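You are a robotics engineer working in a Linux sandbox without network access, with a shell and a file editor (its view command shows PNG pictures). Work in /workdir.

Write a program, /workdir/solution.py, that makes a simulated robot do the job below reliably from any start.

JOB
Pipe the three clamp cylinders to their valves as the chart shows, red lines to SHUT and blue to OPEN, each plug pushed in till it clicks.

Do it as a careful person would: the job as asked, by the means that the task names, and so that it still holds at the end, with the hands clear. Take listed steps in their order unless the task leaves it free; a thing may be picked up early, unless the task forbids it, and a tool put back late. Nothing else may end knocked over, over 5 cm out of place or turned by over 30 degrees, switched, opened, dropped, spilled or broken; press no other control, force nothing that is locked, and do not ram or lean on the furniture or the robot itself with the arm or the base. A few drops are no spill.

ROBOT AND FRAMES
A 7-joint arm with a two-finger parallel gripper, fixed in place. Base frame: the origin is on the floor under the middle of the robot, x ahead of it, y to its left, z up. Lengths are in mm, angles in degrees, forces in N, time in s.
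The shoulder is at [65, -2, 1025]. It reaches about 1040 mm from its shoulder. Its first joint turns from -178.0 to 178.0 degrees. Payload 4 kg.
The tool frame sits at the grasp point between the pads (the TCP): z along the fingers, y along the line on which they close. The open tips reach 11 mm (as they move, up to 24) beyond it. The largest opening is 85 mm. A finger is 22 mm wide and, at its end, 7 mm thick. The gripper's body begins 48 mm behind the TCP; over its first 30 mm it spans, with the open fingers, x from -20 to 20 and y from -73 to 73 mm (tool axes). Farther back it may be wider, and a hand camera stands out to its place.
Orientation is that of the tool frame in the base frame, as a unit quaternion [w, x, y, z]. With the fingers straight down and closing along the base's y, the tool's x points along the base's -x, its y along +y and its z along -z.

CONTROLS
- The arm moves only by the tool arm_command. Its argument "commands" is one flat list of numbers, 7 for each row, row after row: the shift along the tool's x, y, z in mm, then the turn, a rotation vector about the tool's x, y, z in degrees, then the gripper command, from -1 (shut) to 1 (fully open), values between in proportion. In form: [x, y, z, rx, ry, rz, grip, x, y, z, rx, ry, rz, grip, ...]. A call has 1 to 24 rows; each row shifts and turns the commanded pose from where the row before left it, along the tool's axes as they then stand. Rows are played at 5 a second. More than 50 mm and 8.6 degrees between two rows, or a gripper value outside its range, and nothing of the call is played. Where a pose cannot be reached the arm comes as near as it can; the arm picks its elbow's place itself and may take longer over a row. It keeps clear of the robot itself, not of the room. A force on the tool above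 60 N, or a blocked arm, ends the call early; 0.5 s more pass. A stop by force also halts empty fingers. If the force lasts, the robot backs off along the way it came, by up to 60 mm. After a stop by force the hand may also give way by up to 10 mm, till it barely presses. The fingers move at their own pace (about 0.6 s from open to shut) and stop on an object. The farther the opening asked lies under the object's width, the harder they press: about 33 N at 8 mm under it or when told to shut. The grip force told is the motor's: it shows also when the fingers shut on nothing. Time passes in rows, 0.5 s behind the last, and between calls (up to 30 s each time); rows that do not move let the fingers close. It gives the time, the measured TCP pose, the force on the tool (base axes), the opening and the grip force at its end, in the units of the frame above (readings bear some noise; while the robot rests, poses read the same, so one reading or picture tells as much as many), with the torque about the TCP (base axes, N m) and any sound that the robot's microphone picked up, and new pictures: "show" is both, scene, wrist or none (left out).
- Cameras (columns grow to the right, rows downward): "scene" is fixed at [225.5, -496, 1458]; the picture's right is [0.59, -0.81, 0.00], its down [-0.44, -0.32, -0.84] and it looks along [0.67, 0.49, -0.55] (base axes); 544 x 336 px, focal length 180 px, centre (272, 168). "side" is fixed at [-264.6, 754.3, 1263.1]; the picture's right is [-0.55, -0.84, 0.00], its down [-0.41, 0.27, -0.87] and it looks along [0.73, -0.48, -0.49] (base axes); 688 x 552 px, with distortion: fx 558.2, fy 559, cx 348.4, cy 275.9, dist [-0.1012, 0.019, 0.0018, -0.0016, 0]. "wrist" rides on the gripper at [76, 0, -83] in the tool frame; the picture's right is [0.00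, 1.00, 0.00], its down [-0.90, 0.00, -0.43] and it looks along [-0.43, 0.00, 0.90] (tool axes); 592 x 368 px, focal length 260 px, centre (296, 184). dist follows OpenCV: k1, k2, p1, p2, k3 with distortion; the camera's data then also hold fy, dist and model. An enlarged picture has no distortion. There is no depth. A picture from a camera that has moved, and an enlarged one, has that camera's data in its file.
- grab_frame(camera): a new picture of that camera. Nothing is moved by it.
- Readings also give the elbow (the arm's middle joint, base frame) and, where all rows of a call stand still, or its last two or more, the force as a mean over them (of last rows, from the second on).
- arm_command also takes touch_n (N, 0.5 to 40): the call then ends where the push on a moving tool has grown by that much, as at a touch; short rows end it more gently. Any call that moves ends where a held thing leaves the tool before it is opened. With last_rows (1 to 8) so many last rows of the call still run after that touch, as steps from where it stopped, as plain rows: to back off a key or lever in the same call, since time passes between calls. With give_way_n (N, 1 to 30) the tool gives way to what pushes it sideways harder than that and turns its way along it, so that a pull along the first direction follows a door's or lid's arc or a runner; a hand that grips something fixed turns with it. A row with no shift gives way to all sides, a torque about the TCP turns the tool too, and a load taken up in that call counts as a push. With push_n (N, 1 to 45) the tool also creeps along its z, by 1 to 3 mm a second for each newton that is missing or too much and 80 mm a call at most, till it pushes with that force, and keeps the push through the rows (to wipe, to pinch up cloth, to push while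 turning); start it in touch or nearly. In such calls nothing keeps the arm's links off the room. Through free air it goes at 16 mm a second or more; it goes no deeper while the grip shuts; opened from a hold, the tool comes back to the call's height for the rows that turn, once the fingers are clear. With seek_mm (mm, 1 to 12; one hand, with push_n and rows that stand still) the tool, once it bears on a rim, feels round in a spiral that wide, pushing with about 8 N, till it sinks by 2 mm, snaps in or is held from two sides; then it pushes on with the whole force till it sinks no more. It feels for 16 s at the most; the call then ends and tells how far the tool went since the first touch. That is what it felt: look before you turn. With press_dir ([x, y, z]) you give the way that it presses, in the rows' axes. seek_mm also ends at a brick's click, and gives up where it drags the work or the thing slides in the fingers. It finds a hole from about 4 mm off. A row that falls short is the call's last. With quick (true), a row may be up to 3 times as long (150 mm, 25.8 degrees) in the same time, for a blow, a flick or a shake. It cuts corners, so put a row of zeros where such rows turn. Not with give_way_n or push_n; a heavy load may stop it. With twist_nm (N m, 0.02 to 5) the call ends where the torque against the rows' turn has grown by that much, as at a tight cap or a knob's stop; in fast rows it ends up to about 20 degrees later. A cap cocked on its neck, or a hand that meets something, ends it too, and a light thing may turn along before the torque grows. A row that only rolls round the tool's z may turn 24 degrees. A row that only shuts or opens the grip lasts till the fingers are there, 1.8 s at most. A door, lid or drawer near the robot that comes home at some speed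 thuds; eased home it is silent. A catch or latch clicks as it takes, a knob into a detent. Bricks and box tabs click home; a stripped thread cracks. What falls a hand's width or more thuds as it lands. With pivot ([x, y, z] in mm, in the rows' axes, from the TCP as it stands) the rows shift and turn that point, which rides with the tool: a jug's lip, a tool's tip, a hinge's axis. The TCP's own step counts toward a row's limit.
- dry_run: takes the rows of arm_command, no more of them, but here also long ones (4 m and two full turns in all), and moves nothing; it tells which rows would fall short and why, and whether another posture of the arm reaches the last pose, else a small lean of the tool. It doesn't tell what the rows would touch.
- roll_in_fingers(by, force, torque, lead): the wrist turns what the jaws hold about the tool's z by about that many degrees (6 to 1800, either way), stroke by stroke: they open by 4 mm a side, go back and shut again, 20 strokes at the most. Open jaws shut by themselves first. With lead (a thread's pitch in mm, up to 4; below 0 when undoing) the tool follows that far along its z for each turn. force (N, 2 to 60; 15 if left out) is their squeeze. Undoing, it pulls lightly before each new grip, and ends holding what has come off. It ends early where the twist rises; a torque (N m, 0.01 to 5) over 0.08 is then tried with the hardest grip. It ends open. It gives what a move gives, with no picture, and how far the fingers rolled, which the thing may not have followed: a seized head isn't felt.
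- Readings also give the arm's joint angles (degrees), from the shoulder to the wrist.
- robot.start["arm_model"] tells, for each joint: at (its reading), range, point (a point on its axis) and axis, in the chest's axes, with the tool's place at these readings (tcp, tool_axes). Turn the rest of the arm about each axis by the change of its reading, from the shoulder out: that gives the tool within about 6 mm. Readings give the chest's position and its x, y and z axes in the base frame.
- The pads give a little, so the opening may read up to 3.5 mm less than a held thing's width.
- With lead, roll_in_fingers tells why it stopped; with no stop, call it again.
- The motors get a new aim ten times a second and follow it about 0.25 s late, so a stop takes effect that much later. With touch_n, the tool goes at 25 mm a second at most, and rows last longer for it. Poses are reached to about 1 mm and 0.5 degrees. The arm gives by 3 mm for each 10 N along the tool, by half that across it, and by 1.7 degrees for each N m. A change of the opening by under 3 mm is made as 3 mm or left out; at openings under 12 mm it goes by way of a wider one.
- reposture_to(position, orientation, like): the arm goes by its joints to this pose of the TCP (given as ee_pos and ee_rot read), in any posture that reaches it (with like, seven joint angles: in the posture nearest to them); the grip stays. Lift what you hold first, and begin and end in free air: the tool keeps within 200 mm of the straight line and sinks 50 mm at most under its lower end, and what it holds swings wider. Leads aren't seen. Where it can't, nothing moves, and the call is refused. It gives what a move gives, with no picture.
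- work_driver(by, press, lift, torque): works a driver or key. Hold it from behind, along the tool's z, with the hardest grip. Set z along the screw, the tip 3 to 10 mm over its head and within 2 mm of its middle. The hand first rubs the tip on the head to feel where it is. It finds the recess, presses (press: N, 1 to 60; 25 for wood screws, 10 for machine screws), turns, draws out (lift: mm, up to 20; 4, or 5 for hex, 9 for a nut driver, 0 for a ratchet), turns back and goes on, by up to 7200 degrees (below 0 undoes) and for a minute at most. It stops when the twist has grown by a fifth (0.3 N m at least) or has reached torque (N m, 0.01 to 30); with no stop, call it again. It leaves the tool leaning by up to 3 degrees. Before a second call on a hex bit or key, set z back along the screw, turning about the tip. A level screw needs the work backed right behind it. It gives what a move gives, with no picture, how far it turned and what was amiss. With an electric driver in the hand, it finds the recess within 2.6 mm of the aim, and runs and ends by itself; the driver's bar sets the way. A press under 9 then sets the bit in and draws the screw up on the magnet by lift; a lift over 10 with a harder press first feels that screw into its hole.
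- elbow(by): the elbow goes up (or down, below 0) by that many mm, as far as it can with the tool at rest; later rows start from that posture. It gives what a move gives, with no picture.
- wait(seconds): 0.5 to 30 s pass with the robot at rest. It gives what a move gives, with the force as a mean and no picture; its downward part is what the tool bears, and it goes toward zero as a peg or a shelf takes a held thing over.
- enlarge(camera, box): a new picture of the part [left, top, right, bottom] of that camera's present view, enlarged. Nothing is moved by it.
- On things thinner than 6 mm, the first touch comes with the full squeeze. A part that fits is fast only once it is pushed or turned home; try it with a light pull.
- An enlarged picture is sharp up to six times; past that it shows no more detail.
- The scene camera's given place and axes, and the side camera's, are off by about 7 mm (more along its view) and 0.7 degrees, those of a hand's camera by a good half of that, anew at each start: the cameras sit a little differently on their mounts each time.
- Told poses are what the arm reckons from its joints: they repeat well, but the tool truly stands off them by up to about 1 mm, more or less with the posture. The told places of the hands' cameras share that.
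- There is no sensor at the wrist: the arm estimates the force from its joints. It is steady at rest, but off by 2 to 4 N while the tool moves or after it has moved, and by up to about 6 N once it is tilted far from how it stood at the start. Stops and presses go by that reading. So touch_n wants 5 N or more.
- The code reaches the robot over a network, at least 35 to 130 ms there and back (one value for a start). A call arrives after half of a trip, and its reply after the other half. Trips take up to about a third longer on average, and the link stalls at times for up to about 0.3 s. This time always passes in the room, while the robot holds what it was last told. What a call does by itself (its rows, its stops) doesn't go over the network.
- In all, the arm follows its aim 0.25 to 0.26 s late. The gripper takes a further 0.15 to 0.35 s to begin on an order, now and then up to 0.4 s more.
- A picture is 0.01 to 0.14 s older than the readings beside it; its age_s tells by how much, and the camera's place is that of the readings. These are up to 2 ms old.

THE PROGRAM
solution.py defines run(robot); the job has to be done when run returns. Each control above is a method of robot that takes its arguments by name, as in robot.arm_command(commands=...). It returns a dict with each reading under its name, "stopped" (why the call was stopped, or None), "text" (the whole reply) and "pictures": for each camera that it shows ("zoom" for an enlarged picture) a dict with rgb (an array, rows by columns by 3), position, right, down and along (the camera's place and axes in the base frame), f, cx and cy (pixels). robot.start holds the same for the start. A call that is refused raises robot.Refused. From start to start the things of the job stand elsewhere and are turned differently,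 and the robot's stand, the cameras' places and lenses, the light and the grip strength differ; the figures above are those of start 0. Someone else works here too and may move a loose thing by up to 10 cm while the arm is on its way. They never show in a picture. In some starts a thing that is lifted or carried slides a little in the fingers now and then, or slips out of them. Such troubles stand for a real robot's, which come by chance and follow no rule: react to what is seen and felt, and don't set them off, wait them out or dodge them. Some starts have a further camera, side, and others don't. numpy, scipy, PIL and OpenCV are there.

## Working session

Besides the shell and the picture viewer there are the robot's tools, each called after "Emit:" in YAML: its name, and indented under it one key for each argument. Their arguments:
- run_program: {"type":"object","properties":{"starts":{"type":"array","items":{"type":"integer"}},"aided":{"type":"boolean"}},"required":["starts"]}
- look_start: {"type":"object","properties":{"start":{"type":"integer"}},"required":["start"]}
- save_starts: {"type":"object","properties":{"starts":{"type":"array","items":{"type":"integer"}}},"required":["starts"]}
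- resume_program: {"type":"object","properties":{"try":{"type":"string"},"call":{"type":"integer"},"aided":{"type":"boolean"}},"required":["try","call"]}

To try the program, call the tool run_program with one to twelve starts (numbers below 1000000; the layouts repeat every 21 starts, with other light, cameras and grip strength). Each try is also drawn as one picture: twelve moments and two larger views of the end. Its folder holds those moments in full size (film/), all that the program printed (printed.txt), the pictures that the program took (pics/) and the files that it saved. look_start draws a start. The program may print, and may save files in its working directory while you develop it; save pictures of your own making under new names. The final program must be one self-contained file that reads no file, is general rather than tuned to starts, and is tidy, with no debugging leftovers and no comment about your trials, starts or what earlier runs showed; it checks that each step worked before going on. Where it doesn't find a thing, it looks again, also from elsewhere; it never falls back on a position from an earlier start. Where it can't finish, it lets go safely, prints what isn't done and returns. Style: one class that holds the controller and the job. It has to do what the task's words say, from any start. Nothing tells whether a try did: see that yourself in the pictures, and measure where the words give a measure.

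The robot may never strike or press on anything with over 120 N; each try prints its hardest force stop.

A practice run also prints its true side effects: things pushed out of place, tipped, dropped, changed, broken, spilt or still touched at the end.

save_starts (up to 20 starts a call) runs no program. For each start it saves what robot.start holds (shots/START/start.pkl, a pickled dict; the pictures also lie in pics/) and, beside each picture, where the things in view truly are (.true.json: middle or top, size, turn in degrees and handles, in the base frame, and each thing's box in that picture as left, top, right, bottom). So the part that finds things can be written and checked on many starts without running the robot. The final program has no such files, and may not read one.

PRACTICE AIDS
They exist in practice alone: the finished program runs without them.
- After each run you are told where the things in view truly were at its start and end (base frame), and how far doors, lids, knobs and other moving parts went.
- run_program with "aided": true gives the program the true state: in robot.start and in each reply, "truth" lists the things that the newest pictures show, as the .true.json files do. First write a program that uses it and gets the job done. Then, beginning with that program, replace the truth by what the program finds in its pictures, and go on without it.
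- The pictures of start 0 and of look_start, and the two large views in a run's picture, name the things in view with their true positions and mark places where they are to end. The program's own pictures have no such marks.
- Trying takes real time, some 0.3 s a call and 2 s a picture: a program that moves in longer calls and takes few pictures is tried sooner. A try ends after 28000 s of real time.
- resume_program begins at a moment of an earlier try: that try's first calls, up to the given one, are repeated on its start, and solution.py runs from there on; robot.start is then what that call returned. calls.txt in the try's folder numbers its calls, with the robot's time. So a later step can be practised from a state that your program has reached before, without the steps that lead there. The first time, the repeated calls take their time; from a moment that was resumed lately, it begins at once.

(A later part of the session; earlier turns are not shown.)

```bash
cd /workdir && sed -n 420,860p solution.py
```

```text
        for first, last in combinations(blobs, 2):
            pitch = np.linalg.norm(last - first) / 5
            if 0.6 < pitch / PORT_PITCH < 1.6:
                gaps, found = tree.query(np.linspace(first, last, 6))
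                if gaps.max() < 0.12 * pitch and areas[found].min() > 0.5 * areas[found].max() \
                        and (best is None or gaps.sum() < best[0]):
                    best = gaps.sum(), found, pitch
        if best is None:
            return None
        _, found, pitch = best
        height = view.place[2] - (view.place[2] - self.bench - PORT_HEIGHT) * PORT_PITCH / pitch
        blobs = self.on_level(view, middles, height)
        right = unit(blobs[found[-1]] - blobs[found[0]])
        if np.cross(UP, right) @ (blobs[found[0]] - self.joint_points[0]) < 0:
            right, found = -right, found[::-1]
        along, aside = (blobs - blobs[found[-1]]) @ right, (blobs - blobs[found[-1]]) @ np.cross(UP, right)
        others = [i for i in np.argsort(along) if 50 < along[i] < 550 and abs(aside[i]) < 15 + 0.03 * along[i]
                  and areas[i] > 0.55 * np.median(areas[found])]
        pairs = [(a, b) for a, b in combinations(others, 2)
                 if np.hypot(along[b] - along[a] - PORT_PITCH, aside[b] - aside[a]) < 5]
        return blobs[[*found, *(i for pair in pairs for i in pair)]]

    def find_jig(self):
        """Look down on the bench, first where red was seen and then all round, until twelve ports show."""
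        base = self.joint_points[0]
        seen = np.vstack([self.red_points(self.view_of(self.robot.start["pictures"][name]))
                          for name in ("scene", "wrist") if name in self.robot.start["pictures"]])
        bearing = heading_of((np.median(seen, axis=0) if len(seen) > 20 else self.position) - base)
        height = self.shoulder[2] + 180
        self.travel((self.position + UP * max(0.0, height - 100 - self.position[2]), self.axes), opening=85.0)
        for turn in (0, 35, -35, 70, -70, 105, -105):
            heading = wrap(bearing + turn)
            place = base + ahead(heading) * 500
            for _ in range(4):
                position, axes = self.camera_pose(np.array([*place[:2], height]), heading)
                joints = self.posture(position, axes)
                if joints is None or not self.reposture(position, axes, joints):
                    break
                view = self.look()
                self.balance_colours(view)
                row = self.collar_row(view)
                if row is None:
                    red = self.red_points(view)
                    if len(red) < 100 or np.linalg.norm(np.median(red, axis=0)[:2] - place[:2]) < 30:
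                        break
                    place = np.median(red, axis=0)
                    continue
                heading = heading_of(row[-1] - row[0]) + 90
                self.bench = row[0, 2] - PORT_HEIGHT
                if len(row) == 12:
                    self.ports, self.heading = row, heading
                    return
                place = row[5] + ahead(heading - 90) * 80 - ahead(heading) * 170
        raise RuntimeError("the twelve ports were not found")

    def centred(self, view):
        """A view shifted so that the collars are expected where brass shows in it."""
        per_mm = view.f / np.linalg.norm(self.ports - view.place, axis=1).min()
        brass = cv2.GaussianBlur(view.tints[..., BRASS], (0, 0), 4 * per_mm)
        shifts = grid(*[np.arange(-26, 26, 0.5) * per_mm] * 2)
        collars = self.project(view, self.ports + ahead(self.heading) * COLLAR / 2)
        best = np.argmax(sample(brass, collars + shifts[:, None]).sum(1))
        return Record(**{**vars(view), "centre": view.centre + shifts[best]})

    def bore_in(self, view, port, reach):
        """The pixel of the bore that lies within reach of a place, or None."""
        scale, half = 0.25, int((reach + 9) * 4)
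        right = ahead(self.heading - 90)
        corner = port + (UP - right) * half * scale
        rim = self.project(view, port + np.array([a * right + b * UP for a in (-8, 8) for b in (-8, 8)]))
        if rim.min() < 0 or np.any(rim > self.lens.size):
            return None
        face = self.flatten(view, corner, right * scale, -UP * scale, (2 * half + 1,) * 2)
        red, green, blue = np.moveaxis(cv2.GaussianBlur(face, (0, 0), 1.5) / self.bench_colour, 2, 0)
        down, across = np.mgrid[-32:33, -32:33] * scale
        radius = np.hypot(down, across)

        def mean(image, mask):
            return cv2.matchTemplate(np.float32(image), np.float32(mask / mask.sum()), cv2.TM_CCORR)

        light, ring = np.log(red + 0.1), (radius > 4.7) & (radius < 6.8)
        contrasts = [mean(light, ring & (a > np.abs(b))) for a, b in
                     ((down, across), (-down, across), (across, down), (-across, down))] - mean(light, radius < 3.8)
        brass = mean((green - blue) / (green + blue + 0.2), (radius > 5) & (radius < 8) & (down < 0))
        match = np.where((contrasts.min(0) > 0.17) & (brass > 0), contrasts.mean(0), 0)
        if not match.any():
            return None
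        rows, columns = np.indices(match.shape)
        near = np.hypot(rows - rows.flat[match.argmax()], columns - columns.flat[match.argmax()]) < 10
        weights = np.maximum(match - 0.9 * match.max(), 0) * near
        column, row = (32 + np.average(values, weights=weights) for values in (columns, rows))
        return self.project(view, corner + (right * column - UP * row) * scale)

    def adjust(self, sightings):
        """Fit the bores' places and the camera's mount to (view, port, pixel) sightings; tell if they agree."""
        guess = self.ports.copy()

        def errors(values):
            mount, ports = values[:6], values[7:].reshape(12, 3)
            off_line = (ports - ports.mean(0)) @ np.column_stack([ahead(values[6]), UP])
            misses = [(self.project(view, ports[number], mount) - pixel)
                      * np.linalg.norm(ports[number] - view.place) / view.f / 0.3
                      for view, number, pixel in sightings]
            pitches = np.linalg.norm(np.diff(ports, axis=0), axis=1)[[0, 1, 2, 3, 4, 6, 8, 10]]
            return np.concatenate([*misses, mount[:3] / (3, 3, 6), mount[3:] / 0.4, (ports - guess).ravel() / 30,
                                   off_line.ravel() / 0.3, (pitches - PORT_PITCH) / 0.3])

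        fit = least_squares(errors, np.r_[self.mount, self.heading, guess.ravel()], loss="soft_l1", f_scale=2.0)
        self.mount, self.heading, self.ports = fit.x[:6], fit.x[6], fit.x[7:].reshape(12, 3)
        self.bench = self.ports[:, 2].mean() - PORT_HEIGHT
        return np.percentile(np.abs(fit.fun), 90) < 3

    def calibrate(self, views):
        """Find the bores in these views and fit to them; keep the fit only if six views show them and agree."""
        guess = self.mount, self.heading, self.ports, self.bench
        for rough, reach in ((True, 7), (False, 5), (False, 4)):
            sightings, telling = [], 0
            for view in views:
                searched = self.centred(view) if rough else view
                pixels = [self.bore_in(searched, port, reach) for port in self.ports]
                found = [(view, number, pixel) for number, pixel in enumerate(pixels) if pixel is not None]
                if len(found) >= 5:
                    sightings, telling = sightings + found, telling + 1
            agreed = self.adjust(sightings)
        if agreed and telling >= 6 and np.bincount([number for _, number, _ in sightings], minlength=12).min() >= 2:
            return True
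        self.mount, self.heading, self.ports, self.bench = guess
        return False

    def measure_ports(self):
        """See every bore from several sides; that also calibrates the camera."""
        views = []
        for lift, stations in ((0, ((3, 55), (3, 0), (3, -55), (9, -55), (9, 0), (9, 55))),
                               (30, ((9, 40), (9, -40), (3, -40), (3, 40)))):
            for middle, turn in stations:
                group = self.ports[middle - 3:middle + 3]
                place = group.mean(0) + UP * (270 + lift) - ahead(self.heading) * 150 \
                    + ahead(self.heading + 90) * 95 * np.sign(turn)
                for tilt in (TILT, TILT - 8) if turn else (27, 23, 19):
                    if self.fly(*self.camera_pose(place, self.heading + turn, tilt)):
                        views.append(self.look(group, 30))
                        break
            if self.calibrate(views):
                return
        raise RuntimeError("the ports could not be measured")

    # ------------------------------------------------------------------ plugs and hoses

    def plug_scores(self, view, colour, poses):
        """How well a plug, seen from above, fits at each pose: a coloured boot, a grey body, a brass nose."""
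        def mean(tint, along, left, up):
            return self.read(view, tint, placed(grid(along, left, [up]), poses)).mean(-1)

        boot, covered = ((mean(tint, np.arange(-22, -10, 1.5), [-3, 0, 3], 5)
                          + mean(tint, [-17, -14, -11], [-5.5, 5.5], 2)) / 2 for tint in (colour, EITHER))
        nose = mean(BRASS, np.arange(12, 24, 1.5), [-2.2, 0, 2.2], 2)
        hidden = np.minimum(4 * nose, 1) * np.clip(covered - boot - 0.05, 0, boot)
        body = mean(colour, [-9.3, -8, -6, -3, 0, 3, 6], [-4, 0, 4], 6)
        by_boot = mean(colour, [-22, -19, -16, -13], [-8.5, 8.5], 0)
        by_nose = mean(BRASS, [12, 15, 18, 21], [-5, 5], 0) + mean(BRASS, [25, 26.5, 28], [-2, 0, 2], 0)
        return boot * (1 + nose) + hidden - 0.8 * body - 0.3 * by_boot - 0.4 * by_nose

    def fit_plug(self, view, colour, pose, spans):
        """The best fitting plug about a pose, sought within ever smaller spans."""
        for span in spans:
            steps = np.linspace(-span, span, 5)
            poses = pose + grid(steps, steps, [0], 3 * steps)
            scores = self.plug_scores(view, colour, poses)
            pose = poses[np.argmax(scores)]
        return Record(colour=colour, pose=pose, score=scores.max(), port=None)

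    def plugs_in(self, view):
        """The plugs that lie on the bench in a view, the surest first."""
        level = self.bench + PLUG_AXIS
        per_mm = view.f / (view.place[2] - level)
        fits = []
        for tint, blur, least, behind in ((RED, 3.5, 0.6, -16.0), (BLUE, 3.5, 0.6, -16.0), (BRASS, 2.0, 0.15, 17.0)):
            image = cv2.GaussianBlur(view.tints[..., tint], (0, 0), blur * per_mm)
            peaks = (image > least) & (image >= cv2.dilate(image, disc(int(5 * per_mm))))
            _, _, _, middles = cv2.connectedComponentsWithStats(peaks.astype(np.uint8))
            for spot in self.on_level(view, middles[1:], level):
                right, forward, _ = self.in_jig(spot)
                if not (-450 < right < 1000 and -480 < forward < 120):
                    continue
                poses = np.array([[*(spot - ahead(heading) * behind), heading] for heading in range(0, 360, 8)])
                for colour in (RED, BLUE) if tint == BRASS else (tint,):
                    scores = self.plug_scores(view, colour, poses)
                    if scores.max() > 0.4:
                        fits.append(self.fit_plug(view, colour, poses[np.argmax(scores)], (3, 1.2)))
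        plugs, parts = [], [[-16, 0, 0], [17, 0, 0]]
        for plug in sorted(fits, key=lambda fit: -fit.score):
            if plug.score > 0.8 and not self.is_on_jig(view, plug) and all(
                    np.all(np.linalg.norm(placed(parts, other.pose) - placed(parts, plug.pose), axis=1) > (10, 6))
                    for other in plugs):
                plugs.append(plug)
        return plugs

    def in_jig(self, points):
        """Points as (right of the first port, beyond the collars' faces, over the bench)."""
        axes = np.column_stack([ahead(self.heading - 90), ahead(self.heading), UP])
        return (points - self.ports[0]) @ axes + UP * PORT_HEIGHT

    def trace(self, view, plug, others, taken=()):
        """Follow a plug's hose in all the ways it may run, rather not along paths that are taken;
        give the cost and the path to each other plug, and last to wherever it seems to end."""
        level, step = self.bench + HOSE_AXIS, 5.0
        own = np.minimum(cv2.GaussianBlur(view.tints[..., plug.colour], (0, 0), 0.8) / 0.85, 1.0)
        most = cv2.polylines(np.ones_like(own), [np.int32(self.project(view, path) + 0.5) for path in taken],
                             False, 0.65, int(5.5 * view.f / (view.place[2] - level)))
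        cover = cv2.dilate(view.tints[..., 1 - plug.colour], disc(2))
        toll = 2.5 * (1 - np.maximum(np.minimum(own, most), 0.6 * cover)) ** 2
        tails = self.on_level(view, self.project(view, placed([[-PLUG_HALF, 0, 0]], [p.pose for p in (plug, *others)])),
                              level)[:, 0]
        bends = np.array([0, 4, -4, 10, -10, 18, -18, 30, -30])
        points, headings, costs = tails[:1], np.array([plug.pose[3] + 180.0]), np.zeros(1)
        history, best = [(points, np.zeros(1, int))], [(np.inf, 0, 0)] * len(others)
        for count in range(1, int((HOSE_LENGTH + 70) / step)):
            parents = np.repeat(np.arange(len(points)), len(bends))
            headings = (headings[:, None] + bends).ravel()
            costs = (costs[:, None] + (bends / 18.0) ** 2 * (0.3 if count < 3 else 1)).ravel()
            stride = step * np.column_stack([np.cos(np.radians(headings)), np.sin(np.radians(headings)), 0 * headings])
            points = points[parents] + stride
            for spot in (points, points - stride / 2):
                costs = costs + (2.5 - sample(2.5 - toll, self.project(view, spot))) / 2
            order = np.argsort(costs)
            cells = np.round(np.column_stack([points[order, :2] / 1.5, headings[order] % 360 / 8])) @ [1e6, 1e2, 1]
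            order = order[np.sort(np.unique(cells, return_index=True)[1])]
            regions = np.round(points[order, :2] / 20) @ [1e3, 1]
            by_region = np.argsort(regions, kind="stable")
            rank = np.arange(len(order)) - np.searchsorted(regions[by_region], regions[by_region])
            order = order[np.sort(by_region[rank < 30])][:450]
            points, headings, costs = points[order], headings[order], costs[order]
            history.append((points, parents[order]))
            if count == int(HOSE_LENGTH / step):
                free_end = costs[0], count, 0
            for index, (other, tail) in enumerate(zip(others, tails[1:])):
                gaps = np.linalg.norm(tail - points, axis=1)
                slack = 4.0 if plug.port is None and other.port is None else 14.0
                excess = np.abs(count * step + gaps - HOSE_LENGTH) / slack
                totals = costs + np.minimum(excess ** 2 / 2, 2 * excess) + (np.maximum(gaps - 4, 0) / 2) ** 2 \
                    + (wrap(headings - other.pose[3]) / 35) ** 2
                if totals.min() < best[index][0]:
                    best[index] = totals.min(), count, int(np.argmin(totals))
        found = []
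        for (cost, count, index), path in zip([*best, free_end], [*([tail] for tail in tails[1:]), []]):
            for points, parents in history[count::-1]:
                path.append(points[index])
                index = parents[index]
            found.append((min(cost, 150.0), np.array(path[::-1])))
        return found

    def seated_plug(self, port):
        pose = np.array([*(self.ports[port] - ahead(self.heading) * SEATED), self.heading])
        return Record(colour=CHART[port % 6][2], pose=pose, port=port)

    def is_on_jig(self, view, plug):
        """Whether a plug that seems to lie on the bench is made of a seated plug's boot or of a collar."""
        boot, nose = self.project(view, placed([[-16, 0, 0], [17, 0, 0]], plug.pose))
        parts = [(boot, placed([[-16, 0, 0]], self.seated_plug(port).pose)[0]) for port in self.plugged] \
            + [(nose, port + ahead(self.heading) * COLLAR / 2) for port in self.ports]
        return any(np.linalg.norm(self.project(view, part) - seen) < 11 * view.f / np.linalg.norm(part - view.place)
                   for seen, part in parts)

    def label_of(self, plug):
        """The label of the plug that was last seen in the same place, or None."""
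        return next((label for known, label in self.labels if known.colour == plug.colour
                     and np.linalg.norm((known.pose - plug.pose)[:3]) < 15
                     and abs(wrap(known.pose[3] - plug.pose[3])) < 25), None)

    def lines_in(self, view, ends, single, taken):
        """Pair the ends of one colour, leaving one single at a price.

        A line's margin tells how much worse the best pairing without it is.  A single end gets
        a hidden mate, where its hose seems to stop.
        """
        traces, labels = {}, [self.label_of(end) for end in ends]
        for i, end in enumerate(ends):
            rest = [k for k in range(len(ends)) if k != i]
            traces.update(zip([(i, k) for k in (*rest, i)], self.trace(view, end, [ends[k] for k in rest], taken)))

        def price(a, b):
            memory = 0 if None in (labels[a], labels[b]) else -8 if labels[a] is labels[b] else 8
            return min(traces[a, b][0], traces[b, a][0]) + memory

        def pairings(rest):
            if not rest:
                yield 0.0, ()
                return
            first, others = rest[0], rest[1:]
            for cost, pairs in pairings(others):
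                yield cost + single, (*pairs, (first, first))
            for other in others:
                if ends[first].port is None or ends[other].port is None:
                    for cost, pairs in pairings([k for k in others if k != other]):
                        yield cost + price(first, other), (*pairs, (first, other))

        ranked = sorted(pairings(list(range(len(ends)))))
        lines = []
        for pair in ranked[0][1]:
            a, b = min(pair, pair[::-1], key=lambda way: traces[way][0])
            path = traces[a, b][1]
            if a == b:
                way = unit(path[-1] - path[-4])
                mate, margin = Record(colour=ends[a].colour, port=None, score=0.0,
                                      pose=np.array([*(path[-1] + way * PLUG_HALF), heading_of(way)])), 0.0
            else:
                mate, margin = ends[b], next(cost for cost, pairs in ranked if pair not in pairs) - ranked[0][0]
            label = object()
            ends[a].label, ends[b].label = (label, label) if margin > SURE else (labels[a], labels[b])
            lines.append(Record(ends=(ends[a], mate), path=path, margin=margin))
        return lines

    def survey(self, station):
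        """Look over the bench from above and find the lines that are not yet piped, or None."""
        right, forward, height = SURVEY_STATIONS[station % len(SURVEY_STATIONS)]
        place = self.ports[0] + ahead(self.heading - 90) * right + ahead(self.heading) * forward \
            + UP * (height - PORT_HEIGHT)
        if not self.fly(*self.camera_pose(place, self.heading), opening=85.0):
            return None
        width, rows = self.lens.size[0], CLEAR_ROWS
        tile = rows * width / self.lens.size[1]
        return self.scene_in(self.joined(self.enlarged(np.array([0, 0]), np.array([tile, rows])),
                                         self.enlarged(np.array([width - tile, 0]), np.array([width, rows]))))

    def scene_in(self, view):
        """The loose plugs, the open lines, the loops of the piped ones and the ports that have lost their plugs."""
        scene, plugs, ends = Record(view=view, plugs=[], lines=[], hoses=self.hoses_in(view)), self.plugs_in(view), []
        seated = {port: self.seated_plug(port) for port in sorted(self.plugged)}
        scene.emptied = [port for port, plug in seated.items() if self.read(
            view, plug.colour, placed(grid([-19, -16, -13], [-2, 0, 2], [3]), plug.pose)).mean() < 0.4]
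        scene.loops = {pair: Record(ends=(seated[pair], seated[pair + 6]),
                                    path=self.trace(view, seated[pair], [seated[pair + 6]])[0][1])
                       for pair in range(6) if {pair, pair + 6} <= self.plugged}
        for colour in (RED, BLUE):
            loops = [loop.path for pair, loop in scene.loops.items() if CHART[pair][2] == colour]
            halves = [plug for port, plug in seated.items() if plug.colour == colour and port % 6 not in scene.loops]
            if len(loops) < 3:
                loose = [plug for plug in plugs if plug.colour == colour][:7 - 2 * len(loops) - len(halves)]
                scene.plugs += loose
                scene.lines += self.lines_in(view, halves + loose, 25.0 if len(loops) < 2 else 90.0, loops)
                ends += halves + loose
        self.labels = [(end, end.label) for end in ends]
        return scene

    def hoses_in(self, view):
        """The points of the bench that look covered by a hose or a boot."""
        stride = max(1, int(view.f / (view.place[2] - self.bench)))
        rows, columns = np.nonzero(view.tints[::stride, ::stride, :2].max(-1) > 0.5)
        return self.on_level(view, stride * np.column_stack([columns, rows]).astype(float), self.bench + HOSE_AXIS + 1)


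    # ------------------------------------------------------------------ choosing grips

    def way_up(self, grip):
        """The direction in which the hand comes to a grip and leaves it."""
        return UP * np.cos(np.radians(grip.lean)) - ahead(self.heading) * np.sin(np.radians(grip.lean))

    def hand_pose(self, grip, pose):
        """The tool pose of a grip on something that lies at an (x, y, z, heading) pose."""
        lean = Rotation.from_rotvec(ahead(self.heading - 90) * np.radians(grip.lean)).as_matrix()
        axes = lean @ tool_axes(pose[3] + grip.turn, grip.tilt)
        height = self.bench + grip.tips + np.abs(axes[2, :2]) @ [FINGER_HALF, grip.opening / 2 + FINGER_THICK]
        middle = pose[:3] - ahead(pose[3]) * grip.back + axes[:, 2] * (height - pose[2]) / axes[2, 2]
        return middle - axes[:, 2] * FINGER_REACH, axes

    def jig_gap(self, position, axes, opening):
        """The least distance between the hand and the jig, its chart and the plugs in it."""
        half = opening / 2
        outline = np.array([(-115, 45, 68), (-90, 40, 68), (-69, 20, 68), (-58, 20, 62), (-47, 20, half + 44),
                            (-37, 18, half + 38), (-27, 16, half + 32), (-20, 12, half + 13.5),
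                            (12, FINGER_HALF, half + 13.5), (FINGER_REACH, FINGER_HALF, half + FINGER_THICK)])
        hand = np.vstack([grid([-x, 0, x], np.linspace(-y, y, 7), [z]) for z, x, y in (*outline, *spaced(outline, 20))]
                         + [grid([62, 82, 102], [-17, 0, 17], [-74, -115])])
        points = self.in_jig(position + hand @ axes.T)[:, None]
        spots = self.in_jig(self.ports)[:, 0]
        boxes = [(spots[0] - 36, spots[5] + 36, COLLAR, 0, 72), (spots[0] - 10, spots[5] + 10, COLLAR + 8, 0, 100),
                 (spots[0] - 62, spots[5] + 62, COLLAR + 12, 0, 12), (spots[0] - 60, spots[11] + 60, 90, 0, 265)]
        for middle in (spots[6::2] + spots[7::2]) / 2:
            boxes += [(middle - 37, middle + 37, COLLAR, 0, 101), (middle - 16, middle + 16, COLLAR + 22, 0, 142)]
        boxes += [(spot - 10, spot + 10, -40 if port in self.plugged else 0, PORT_HEIGHT - 10, PORT_HEIGHT + 10)
                  for port, spot in enumerate(spots)]
        left, right, front, bottom, top = np.array(boxes).T
        outside = [np.maximum(left - points[..., 0], points[..., 0] - right), front - points[..., 1],
                   np.maximum(bottom - points[..., 2], points[..., 2] - top)]
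        return np.linalg.norm(np.maximum(outside, 0), axis=0).min()

    def can_take(self, grip, pose, spare=1.0):
        """Whether the hand fits in beside the jig for a grip, the arm reaches it and it has not failed there."""
        position, axes = self.hand_pose(grip, pose)
        failures = sum(kind is grip and np.linalg.norm((place - pose)[:2]) < 12 for place, kind in self.mishaps)
        return failures < (2 if grip is FIRM else 1) and all(
            self.jig_gap(place, axes, grip.opening) > spare and self.posture(place, axes) is not None
            for place in position + np.outer([0, 20, 60], self.way_up(grip)))

    def bodies(self, plugs, but=None):
        """Points that cover the lying plugs."""
        outline = np.vstack([grid(np.arange(-22, 11, 4), [-7, 0, 7], [0]), grid([14, 19, 24], [-3, 3], [0])])
        poses = [plug.pose for plug in plugs if plug is not but]
        return placed(outline, poses).reshape(-1, 3) if poses else np.zeros((0, 3))

    def without(self, view, hoses, plug):
        """Hose points of a view, less those that are a plug's own boot."""
        boot = grid(np.arange(-25, -8, 2), [0], [0])[:, None] + 6.75 * np.array(
            [[0, np.cos(angle), np.sin(angle)] for angle in np.radians(range(0, 360, 20))])
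        pixels = self.project(view, placed(boot.reshape(-1, 3), plug.pose))
        outline = self.on_level(view, pixels, self.bench + HOSE_AXIS + 1)
        return hoses[cKDTree(outline).query(hoses)[0] > 2.6]

    def suits(self, grip, plug, view, hoses, bodies):
        """Whether a plug, among these hoses and other plugs, can be taken with a grip."""
        def beside(points, extra):
            along, aside = relative(points, plug.pose).T
            return aside[(np.abs(along + grip.back) < 14) & (np.abs(aside) < grip.opening / 2 + 8 + extra)]

        alongs = np.arange(-22, 25)
        top = placed(np.column_stack([alongs, 0 * alongs, np.where(alongs > 10, 4.5, 7.5)]), plug.pose)
        crossings = alongs[np.maximum(self.read(view, 1 - plug.colour, top),
                                      self.read(view, plug.colour, top) * (alongs > -7)) > 0.5]
        if plug.score == 0 or len(beside(bodies, 1)) or np.any(np.abs(crossings + grip.back) < 12) \
                or (grip is FIRM and np.any(crossings > 0)):
            return False
        closing = self.hand_pose(grip, plug.pose)[1][:, 1]
        slope = closing[2] * (closing @ ahead(plug.pose[3] + 90))
        hoses, hose_top = self.without(view, hoses, plug), 2 * HOSE_AXIS
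        if len(crossings):
            hose_top += 2 * PLUG_AXIS
            hoses = self.on_level(view, self.project(view, hoses), self.bench + 2 * PLUG_AXIS)
        asides = beside(hoses, 0)
        sides = np.sign(asides[np.abs(asides) > 4.5])
        tips = grip.tips + (grip.opening + FINGER_THICK) * np.maximum(sides * slope, 0)
        return np.sum(tips < hose_top) < 4 and self.can_take(grip, plug.pose)

    def hold_on(self, scene, plug, grips):
        """A hold on a plug with the first of these grips that suits it, or None."""
        bodies = self.bodies(scene.plugs, plug)
        return next((Record(grip=grip, pose=plug.pose, plug=plug) for grip in grips
                     if self.suits(grip, plug, scene.view, scene.hoses, bodies)), None)

    def clutter_for(self, scene, line):
        """Points of all that lies on the bench, but for a line's hose and its first plug."""
        hoses = self.without(scene.view, scene.hoses, line.ends[0])
```

```bash
cd /workdir && sed -n 860,1359p solution.py
```

```text
        hoses = self.without(scene.view, scene.hoses, line.ends[0])
        return np.vstack([hoses[cKDTree(line.path[:, :2]).query(hoses[:, :2])[0] > 5.5],
                          self.bodies(scene.plugs, line.ends[0]),
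                          *(other.path for other in (*scene.lines, *scene.loops.values())
                            if all(end is not line.ends[0] for end in other.ends))])

    def holds_along(self, scene, line, target):
        """The holds by which a line can be shifted near a plug, each with its link in the line's chain and a price."""
        for end, link in zip(line.ends, (0, LINKS + 1)):
            hold = self.hold_on(scene, end, LOOSE_GRIPS) if end.port is None else None
            if hold is not None:
                yield hold, link, min(6.0, np.linalg.norm((end.pose - target.pose)[:2]) / 38)
        crowd, found = np.vstack([self.clutter_for(scene, line), self.bodies(scene.plugs)]), 0
        first, last = (2 if end.port is None else 6 for end in line.ends)
        path = spaced(line.path, 6 * LINKS + 1)
        distances = np.linalg.norm(path[:, :2] - target.pose[:2], axis=1)
        for link in sorted(range(first, LINKS + 2 - last), key=lambda link: distances[6 * link - 3]):
            index = 6 * link - 3
            pose = np.array([*path[index], heading_of(path[index - 2] - path[index + 2])])
            along, aside = np.abs(relative(crowd, pose)).T
            own_along, own_aside = np.abs(relative(path, pose)).T
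            if np.any((along < 15) & (aside < 17)) or np.any((own_along < 13) & (own_aside > 3.5) & (own_aside < 18)):
                continue
            grip = next((grip for grip in PINCHES if self.can_take(grip, pose)), None)
            if grip is not None:
                yield Record(grip=grip, pose=pose, plug=None), link, 2 + distances[index] / 38
                found += 1
                if found == 4:
                    return

    def outcomes(self, line, chain, link, pose, moves):
        """Where a line's chain comes to rest after one link, held at a pose, has made each of the moves."""
        fixed, held = np.zeros((2, len(chain)))
        drag = np.r_[3.0, 3.0, np.ones(len(chain) - 4), 3.0, 3.0]
        for end, way in zip(line.ends, (1, -1)):
            if end.port is not None:
                fixed[::way][:2], drag[::way][:5] = 1, 0.1
        held[link:link + 2] = 1
        lifted = np.where(np.abs(np.arange(len(chain)) - link - 0.5) < 2, 0.2, 1) * drag
        gripped = relative(np.column_stack([chain[link:link + 2], [0, 0]]), pose)
        chains = np.tile(chain, (len(moves), 1, 1))
        anchors = chains.copy()
        for part in np.linspace(0.2, 1, 5):
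            anchors[:, link:link + 2] = placed(np.column_stack([gripped, [0, 0]]), pose + moves * part)[..., :2]
            chains = relax(chains, anchors, held + fixed, lifted)
        for _ in range(2):
            chains = relax(chains, anchors, fixed, drag)
        return chains

    def shifts_of(self, scene, line, target):
        """For each hold on a line near a plug: the moves it allows, the chains they leave and their prices."""
        noses = [placed([[10, 0, 0]], end.pose) for end in line.ends]
        chain = np.vstack([noses[0], spaced(line.path, LINKS + 1), noses[1]])[:, :2]
        for hold, link, price in self.holds_along(scene, line, target):
            moves = np.array([[*(ahead(way + length) * length), turn] for way in range(0, 360, 15)
                              for length in (25, 40, 58, 80, 110, 150) for turn in (0, -20, 20)])
            for end, tail, links in zip(line.ends, chain[[1, -2]], (link - 0.5, LINKS + 0.5 - link)):
                if end.port is not None:
                    spans = np.linalg.norm((hold.pose + moves)[:, :2] - tail, axis=1)
                    moves = moves[spans < HOSE_LENGTH * links / LINKS - 30]
            if len(moves):
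                chains = self.outcomes(line, chain, link, hold.pose, moves)
                travel = np.linalg.norm(chains - chain, axis=2)
                prices = price + 0.04 * travel[:, 0] + 0.12 * travel.mean(1) + 0.03 * np.abs(moves[:, 3]) \
                    + 4 * (self.bending(chains) - self.bending(chain))
                keep = self.straying(chains) < self.straying(chain) + 8
                yield hold, moves[keep], chains[keep], prices[keep]

    def first_feasible(self, moves, check=lambda move: True):
        """The move of most worth whose hold can be put down where it is taken to, or None."""
        return next((move for move in sorted(moves, key=lambda move: -move.worth)
                     if check(move) and self.can_take(move.hold.grip, move.hold.pose + move.step)), None)

    def freeing_move(self, scene, task, least_room):
        """The least upsetting shift of a line after which its plug should lie free for a firm grip, or None."""
        plug, options = task.ends[0], []
        crowd = cKDTree(self.clutter_for(scene, task)[:, :2])
        failed = cKDTree([pose[:2] for pose in (*self.given_up, plug.pose)])
        for hold, moves, chains, prices in self.shifts_of(scene, task, plug):
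            ways = chains[:, 0] - chains[:, 1]
            middles = chains[:, 1] + ways * PLUG_HALF / np.linalg.norm(ways, axis=1, keepdims=True)
            headings = np.degrees(np.arctan2(ways[:, 1], ways[:, 0]))
            rests = np.column_stack([middles, np.full(len(moves), self.bench + PLUG_AXIS), headings])
            gaps = crowd.query(placed(PLUG_SPINE, rests)[..., :2])[0] + SPINE_LEEWAY
            room = np.minimum(gaps.min(1), np.linalg.norm(chains[:, 4:] - rests[:, None, :2], axis=2).min(1) - 8)
            worth = np.minimum(room, 31) - prices - 10 * (failed.query(rests[:, :2])[0] < 22)
            options += [Record(worth=worth[k], hold=hold, step=moves[k], rest=rests[k])
                        for k in np.flatnonzero(room > least_room)]
        return self.first_feasible(options, lambda move: self.can_take(FIRM, move.rest, 10.0))

    def clearing_move(self, scene, task):
        """The least upsetting shift that takes another line off a task's plug or out of its way, or None."""
        def room(points, plugs):
            spines = placed(PLUG_SPINE, [plug.pose for plug in plugs])
            gaps = np.linalg.norm(spines[:, :, None, :2] - points[:, :2], axis=-1).min(2) + SPINE_LEEWAY
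            return np.minimum(gaps.min(1), 36)

        plug, options = task.ends[0], []
        for line in (*scene.lines, *scene.loops.values()):
            loose = [end for end in line.ends if end.port is None]
            plugs = [plug, *(other for other in scene.plugs if all(other is not end for end in (plug, *loose)))]
            before = room(np.vstack([line.path, self.bodies(loose)]), plugs)
            if before[0] > 21 or any(end is plug for end in line.ends):
                continue
            for hold, moves, chains, prices in self.shifts_of(scene, line, plug):
                for move, chain, price in zip(moves, chains, prices):
                    after = room(spaced(chain, 80), plugs)
                    if after[0] > 27:
                        worth = after[0] - price - 0.5 * np.maximum(before - after, 0).sum()
                        options.append(Record(worth=worth, hold=hold, step=move, rest=plug.pose))
        return self.first_feasible(options)

    @staticmethod
    def bending(chains):
        """The sum of the squares of a chain's bends, in radians."""
        links = np.diff(chains, axis=-2)
        return np.sum(np.diff(np.unwrap(np.arctan2(links[..., 1], links[..., 0]))) ** 2, axis=-1)

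    def straying(self, chains):
        """How far a chain reaches into the jig, or out of the part of the bench that is known to be there."""
        spots = (chains - self.ports[0, :2]) @ np.column_stack([ahead(self.heading - 90), ahead(self.heading)])[:2]
        width = self.in_jig(self.ports[11])[0]
        inside = np.minimum(spots[..., 1] + 5, width / 2 + 45 - np.abs(spots[..., 0] - width / 2))
        outside = np.maximum(self.work_area[0] - spots, spots - self.work_area[1]).max(-1)
        return np.maximum(np.maximum(inside, outside), 0).max(-1)

    # ------------------------------------------------------------------ handling

    def rise(self, height=170.0):
        """Take the TCP up to at least this height over the bench."""
        lift = max(5.0, self.bench + height - self.position[2])
        way = [self.within_reach(self.position + UP * lift * part, self.axes) for part in (0.5, 1)]
        self.travel(*((place, self.axes) for place in way), step=35)

    def hover(self, pose, grip, spot=(32.0, 0.0, 95.0)):
        """Come from above, turned for a grip, till a pose lies at about a spot of the tool's frame."""
        axes = tool_axes(pose[3] + grip.turn, grip.tilt)
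        for lift in range(0, 200, 10):
            position = self.within_reach(pose[:3] - axes @ spot + UP * lift, axes)
            if self.jig_gap(position, axes, grip.opening) > 8:
                above = self.within_reach(position + UP * max(0.0, self.bench + 190 - position[2]), axes)
                return self.travel(*self.swing(above, axes), (position, axes), step=45, opening=grip.opening)
        return False

    def touch_down(self, height, up=UP, doubt=4.0):
        """Sink until the fingertips touch, slowly near the height where the TCP should be then."""
        way = self.axes.T @ -up
        fast = max(1, int((self.position[2] - height - doubt) / up[2] / 4))
        rows = [[*(way * 4), 0, 0, 0]] * fast + [[*(way * 1.5), 0, 0, 0]] * int(doubt * 1.5 + 4)
        return not self.play(rows, touch_n=6)

    def feel_bench(self, scene):
        """Touch two bare spots of the bench, and correct all heights by what is felt."""
        spots = self.ports[0] + grid(np.arange(100, 420, 10), np.arange(-200, -70, 5), [-PORT_HEIGHT]) \
            @ np.array([ahead(self.heading - 90), ahead(self.heading), UP])
        room = cKDTree(np.vstack([scene.hoses, self.bodies(scene.plugs)])[:, :2]).query(spots[:, :2])[0]
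        probe, errors = grip_of(0.0, None, tilt=TILT, back=-10.0), []
        for index in np.argsort(-room)[::15][:8]:
            pose = np.array([*spots[index], self.heading])
            if not self.hover(pose, probe) \
                    or np.any(np.linalg.norm(relative(self.hoses_in(self.look(pose[:3], 45)), pose), axis=1) < 14):
                continue
            position, axes = self.hand_pose(probe, pose)
            if self.travel((position + UP * 40, axes), (position + UP * 15, axes)) \
                    and self.touch_down(position[2], UP, 9) and abs(self.position[2] - position[2]) < 8:
                errors.append(self.position[2] - position[2])
            self.rise()
            if len(errors) > 1 and np.diff(sorted(errors))[0] < 1.5:
                error = np.mean(sorted(errors)[:2])
                self.bench += error
                self.ports[:, 2] += error
                self.mount[:3] += (axes @ self.lens.axes).T @ UP * error
                return
        raise RuntimeError("the bench's height could not be felt")

    def close_look(self, scene, hold):
        """The exact pose of a hold, if a look from near by shows it still there and free, else None."""
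        view = self.look(hold.pose[:3], 45)
        hoses = self.hoses_in(view)
        if hold.plug is not None:
            seen = self.fit_plug(view, hold.plug.colour, hold.pose, (6, 3, 1.2, 0.5))
            free = seen.score > 0.9 and self.suits(hold.grip, seen, view, hoses, self.bodies(scene.plugs, hold.plug))
            return seen.pose if free else None
        along, aside = relative(hoses, hold.pose).T
        aside = aside[(np.abs(along) < 13) & (np.abs(aside) < 20)]
        middle = np.median(aside) if len(aside) > 30 else np.inf
        if abs(middle) > 6 or np.sum((np.abs(aside - middle) > 6.5) & (np.abs(aside - middle) < 15)) > 7:
            return None
        return hold.pose + [*(ahead(hold.pose[3] + 90) * middle), 0]

    def lower(self, grip, pose):
        """Lower the open fingers about a pose; tell whether they came all the way down."""
        (position, axes), up = self.hand_pose(grip, pose), self.way_up(grip)
        high = self.within_reach(position + up * max(60.0, (self.position[2] - position[2]) / up[2]), axes)
        if not self.travel((high, axes), (position + up * 55, axes), (position + up * 24, axes)) \
                or not self.settle(position + up * 20, axes):
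            return False
        if grip.tips:
            self.shift(UP * (position[2] - self.position[2]), step=3, touch_n=7)
            return self.position[2] < position[2] + 1.5
        self.touch_down(position[2], up)
        if not -4 < self.position[2] - position[2] < 2.6:
            return False
        self.shift(up * (1.0 - grip.lean / 15))
        return True

    def let_go(self, grip):
        self.set_opening(grip.opening)
        self.shift(self.way_up(grip) * 45)

    def take(self, scene, hold):
        """Close the fingers on a hold; give its pose, or None with the fingers open again."""
        pose = self.close_look(scene, hold) if self.hover(hold.pose, hold.grip) else None
        if pose is not None:
            if self.lower(hold.grip, pose) and hold.grip.widths[0] < self.set_opening(0.0) < hold.grip.widths[1]:
                return pose
            self.let_go(hold.grip)
        self.mishaps.append((hold.pose, hold.grip))
        return None

    def lay_down(self, grip, pose):
        """Carry what is held, just over the other lines, to a pose on the bench and let it go, sooner if it snags."""
        (position, axes), up = self.hand_pose(grip, pose), self.way_up(grip)
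        self.shift(up * max(2.0, position[2] + (12 if grip.lean else 20) - self.position[2]))
        over = np.array([*position[:2], max(self.position[2], position[2] + 20)])
        self.travel(*self.swing(over, axes), (position + UP * 13, axes), step=20, touch_n=SNAG)
        self.shift(UP * (position[2] + (0.5 if grip.tips else 2.5) - self.position[2]), step=3, touch_n=7)
        self.let_go(grip)

    def shift_line(self, scene, plug, move):
        """Shift a line so that a plug comes to lie free."""
        pose = self.take(scene, move.hold)
        if pose is not None:
            self.given_up.append(plug.pose)
            self.lay_down(move.hold.grip, pose + move.step)
            self.labels.append((Record(colour=plug.colour, pose=move.rest), self.label_of(plug)))

    def nose_in_hand(self):
        """The tip of the held plug's nose in the tool's frame, taking the plug to be level."""
        tip = self.position + self.axes @ HELD_NOSE
        forward, left = self.axes @ HELD_AXIS, -self.axes[:, 1]
        view = self.look(tip - forward * 16, 24)
        alongs, asides = np.arange(-22, 12, 0.1), np.arange(-7, 7.01, 0.25)
        brass = self.read(view, BRASS, tip + alongs[:, None, None] * forward + asides[:, None] * left) > 0.4
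        runs = np.flatnonzero(np.diff(np.r_[False, brass.sum(1) > 10, False])).reshape(-1, 2)
        for first, last in runs:
            if 40 < last - first < 200:
                aside = np.mean(np.broadcast_to(asides, brass.shape)[first:last][brass[first:last]])
                return HELD_NOSE + HELD_AXIS * alongs[last - 1] - [0, aside / 2, 0]
        return HELD_NOSE

    def carry(self, port, mate):
        """Lift the held plug and bring it before a port, so that its hose bows away from the jig."""
        forward, axes = ahead(self.heading), tool_axes(self.heading, TILT)
        goal = self.ports[port] - forward * 22 - axes @ HELD_NOSE
        start = self.position
        toward = unit((mate.pose[:3] - start) * [1, 1, 0])
        lifted = start + UP * 65 + toward * 15
        clear = lifted - forward * max(0.0, self.in_jig(lifted)[1] + 120)
        before = goal - forward * 45 + UP * 32
        turning = self.swing(clear + (before - clear) * 0.35, axes)
        return self.travel((start + UP * 25, self.axes), (lifted, self.axes), *turning, (before, axes),
                           (goal - forward * 12 + UP * 6, axes), (goal, axes), step=25, touch_n=2 * SNAG)

    def holding(self):
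        return self.opening == 0 and self.reply["grip_width"] > 9

    def enter(self, port, nose):
        """Put the held plug's nose into a port, feeling about for the bore; tell whether it is in."""
        forward, left, axes = ahead(self.heading), ahead(self.heading + 90), tool_axes(self.heading, TILT)
        self.clicked = False
        for aside, up in ((0, 0), (0, 2.2), (0, -2.2), (2.2, 0), (-2.2, 0), (0, 4.2), (0, -4.2)):
            mouth = self.ports[port] + left * aside + UP * up - axes @ nose
            if not self.settle(mouth - forward * 4, axes) or not self.holding():
                return False
            self.shift(forward * 24, step=2, still=0, touch_n=11)
            depth = (self.position - mouth) @ forward
            if depth > 5:
                return self.holding()
            self.shift(-forward * (depth + 5))
        return False

    def press(self, force):
        """Push the gripped plug on, up to a force.  The rows rise and tilt by as much as the wrist gives."""
        row = np.r_[self.axes.T @ (2.0 * ahead(self.heading) + 0.48 * UP), self.axes.T @ ahead(self.heading - 90) * 0.2]
        count = int(5 + force / 3)
        if self.play([row] * count, touch_n=force):
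            self.play([-row] * (count - 3))

    def push_home(self, port):
        """Push the gripped plug till it clicks, then once more to its stop, and let go."""
        for force in (24, 28):
            if not self.clicked:
                self.press(force)
        if self.clicked:
            self.press(22)
            self.latched.add(port)
        self.set_opening(FIRM.opening)
        self.shift(-self.axes[:, 2] * 50)

    def standing_out(self, port):
        """How much farther than a seated plug the one in a port stands out, or None if none is seen there."""
        plug = self.seated_plug(port)
        view = self.look(plug.pose[:3], 35)
        alongs = np.arange(-32, -3, 0.1)
        boot = self.read(view, plug.colour, placed(grid(alongs, [-3.5, 0, 3.5], [5.8]), plug.pose)).reshape(-1, 3)
        runs = np.flatnonzero(np.diff(np.r_[False, boot.mean(1) > 0.6, False])).reshape(-1, 2)
        return next((-BOOT - alongs[last - 1] for first, last in runs[::-1] if last - first > 50), None)

    def secure(self, port):
        """From over a port, see that its plug has clicked and is home; else grip it again and push."""
        axes = tool_axes(self.heading, TILT)
        for tries_left in (3, 2, 1, 0):
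            out = self.standing_out(port)
            if out is not None and out < HOME and port in self.latched:
                return
            if not tries_left or (out or 0.0) > DETENT:
                self.latched.discard(port)
            if not tries_left:
                return
            self.clicked = port in self.latched
            position = self.seated_plug(port).pose[:3] - ahead(self.heading) * (out or 0.0) - axes @ [4.0, 0.0, 18.8]
            if self.settle(position - axes[:, 2] * 22, axes) \
                    and self.shift(position - self.position, step=4, touch_n=10) and self.set_opening(0.0) > 9:
                self.push_home(port)
                if out is None and port in self.latched:
                    return
            else:
                self.set_opening(FIRM.opening)
                self.travel((position - axes[:, 2] * 50, axes))
                if out is None:
                    self.plugged.discard(port)
                    self.latched.discard(port)
                    return

    def inspect(self, port):
        """Go over a port and make sure of its plug."""
        if self.hover(self.seated_plug(port).pose, FIRM, (2.0, 0.0, 71.0)):
            self.secure(port)
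        self.rise()

    def plug_in(self, scene, task):
        """Take a plug to its port and push it home; if it won't go in, lay it down again."""
        (plug, mate), pose = task.ends, self.take(scene, task.hold)
        if pose is None:
            return
        if self.carry(task.port, mate) and self.holding() and self.enter(task.port, self.nose_in_hand()):
            self.plugged.add(task.port)
            self.labels.append((self.seated_plug(task.port), self.label_of(plug)))
            self.push_home(task.port)
            self.secure(task.port)
            return
        self.travel((self.position - ahead(self.heading) * 40 + UP * 30, self.axes))
        if self.holding():
            self.mishaps.append((pose, FIRM))
            self.lay_down(FIRM, pose)

    # ------------------------------------------------------------------ the job

    def hooking(self, scene, line, plug, port):
        """How far a line that lies under the piped ones would be hooked round them by taking a plug to a port."""
        spots, widths = self.in_jig(self.ports)[:, 0], [0.0]
        for pair, loop in scene.loops.items():
            inside = [cv2.pointPolygonTest(np.float32(loop.path[:, :2]), (float(x), float(y)), False) > 0
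                      for x, y, _ in (plug.pose[:3], *line.path[::4])]
            if pair < port < pair + 6 and any(inside) and not inside[0]:
                widths.append(40 + abs(spots[port] - spots[pair + 6 * (port > 5)]))
        return max(widths)

    def port_for(self, scene, line, plug, mate):
        """The port for a loose line's first plug that drags, hooks and covers the least, with a price."""
        side = 6 * (self.in_jig(plug.pose[:3])[0] > self.in_jig(mate.pose[:3])[0])
        others = np.array([other.pose[:3] for other in scene.plugs if other is not plug and other is not mate])
        angles, choices = np.linspace(0, np.pi, 60)[:, None], []
        for pair, (_, _, colour) in enumerate(CHART):
            if colour == plug.colour and not {pair, pair + 6} & self.plugged:
                half = (self.ports[pair + 6] - self.ports[pair]) / 2
                depth = np.sqrt(2 * (HOSE_LENGTH / np.pi) ** 2 - half @ half)
                loop = self.ports[pair] + half * (1 - np.cos(angles)) \
                    - ahead(self.heading) * (30 + depth * np.sin(angles))
                gaps = cKDTree(loop[:, :2]).query(others.reshape(-1, 3)[:, :2])[0]
                slack = HOSE_LENGTH - np.linalg.norm(self.ports[pair + side] - mate.pose[:3])
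                hooks = self.hooking(scene, line, plug, pair + side) \
                    + 0.2 * self.hooking(scene, line, mate, pair + 6 - side)
                skipped = np.ptp([pair, *scene.loops]) - len(scene.loops)
                choices.append((np.maximum(50 - gaps, 0).sum() + max(-0.3 * slack, 0.15 * (slack - 90), 0)
                                + hooks + 12 * skipped, pair + side))
        return min(choices, default=(0.0, None))

    def under_ports(self, plug):
        """Whether a plug lies so near the ports that plugs in them would shut it in."""
        right, forward, _ = self.in_jig(plug.pose[:3])
        return forward > -55 and -50 < right < self.in_jig(self.ports[11])[0] + 50

    def tasks_in(self, scene):
        """What may be done next: first finish a line, then begin an easy one, the nearer the jig the sooner.

        A task is a line, seen from the plug that is to go to a port, with a firm hold on it if there is one.
        """
        firm = {id(plug): self.hold_on(scene, plug, [FIRM]) for plug in scene.plugs}
        begun = {CHART[port % 6][2] for port in self.plugged if (port + 6) % 12 not in self.plugged}
        tasks = []
        for line in scene.lines:
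            for (plug, mate), path in ((line.ends, line.path), (line.ends[::-1], line.path[::-1])):
                if plug.port is not None or (mate.port is None and line.margin == 0 and plug.score < 1.2):
                    continue
                hold = firm.get(id(plug)) if line.margin > SURE or plug.colour not in begun else None
                if mate.port is not None:
                    price, port = -1000.0, (mate.port + 6) % 12
                else:
                    price, port = self.port_for(scene, line, plug, mate)
                    price += 500 * (plug.colour in begun) + 300 * (line.margin == 0)
                    if firm.get(id(mate)) is None:
                        price += 20 if hold is None or self.hold_on(scene, mate, LOOSE_GRIPS) else 220
                if hold is None:
                    shifts = sum(np.linalg.norm((pose - plug.pose)[:2]) < 40 for pose in self.given_up)
                    price += 60 + 150 * max(0, shifts - 2)
                price -= 150 * self.under_ports(plug) + 60 * self.under_ports(mate) + self.in_jig(path)[:, 1].mean()
                if port is not None:
                    tasks.append(Record(ends=(plug, mate), path=path, port=port, hold=hold, price=price))
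        return sorted(tasks, key=lambda task: task.price)

    def work_on(self, scene):
        """Plug one plug in, or make room to grip one; False if nothing can be tried."""
        tasks = self.tasks_in(scene)
        for hard_pressed in (False, True):
            for task in tasks:
                if task.hold is not None:
                    self.plug_in(scene, task)
                    return True
                move = self.freeing_move(scene, task, 0.0 if hard_pressed else 22.0)
                if move is None and (hard_pressed or task.ends[1].port is not None):
                    move = self.clearing_move(scene, task)
                if move is not None:
                    self.shift_line(scene, task.ends[0], move)
                    return True
        return False

    def prepare(self):
        """Find and measure the jig, the bench and the part of it on which the lines lie."""
        self.find_jig()
        self.measure_ports()
        for station in range(len(SURVEY_STATIONS)):
            scene = self.survey(station)
            ends = [end for line in scene.lines if line.margin > SURE for end in line.ends] if scene else []
            if len(ends) >= 6:
                spots = self.in_jig(np.vstack([self.ports, *(end.pose[:3] for end in ends)]))[:, :2]
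                self.work_area = spots.min(0) - [5, 0], spots.max(0) + [60, 50]
                self.feel_bench(scene)
                return
        raise RuntimeError("the lines were not found")

    def pipe(self):
        """Work until all twelve plugs are in and a last round has shown each of them to be home."""
        idle = 0
        for _ in range(70):
            scene = self.survey(idle)
            lost = [port for port in scene.emptied if self.inspections[port] < 2] if scene else []
            for port in lost:
                self.inspections[port] += 1
                self.inspect(port)
            if lost:
                continue
            if len(self.plugged) == 12:
                for port in range(12):
                    self.inspect(port)
                if len(self.plugged) == 12:
                    return
            elif scene is not None and self.work_on(scene):
                idle = 0
                self.rise()
            else:
                idle += 1
                self.mishaps = self.mishaps[:-1] if idle < len(SURVEY_STATIONS) else []
                if idle > 2 * len(SURVEY_STATIONS):
                    raise RuntimeError("no plug that is left can be seen and gripped")
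        raise RuntimeError("too many tries failed")

    def withdraw(self):
        """Put down whatever is still held and take the hand well clear."""
        if self.holding():
            self.shift(UP * (self.bench + FINGER_REACH + 6 - self.position[2]), step=5, touch_n=7)
            self.set_opening(FIRM.opening)
        self.rise(300.0)

    def run(self):
        try:
            self.prepare()
            self.pipe()
        except (RuntimeError, self.robot.Refused) as reason:
            print(f"Stopped: {reason}.")
        finally:
            self.withdraw()
        for port, (valve, clamp, _) in enumerate(CHART):
            if not {port, port + 6} <= self.latched:
                print(f"Not done: {valve} to {clamp}.")


def run(robot):
    PipingJob(robot).run()
```

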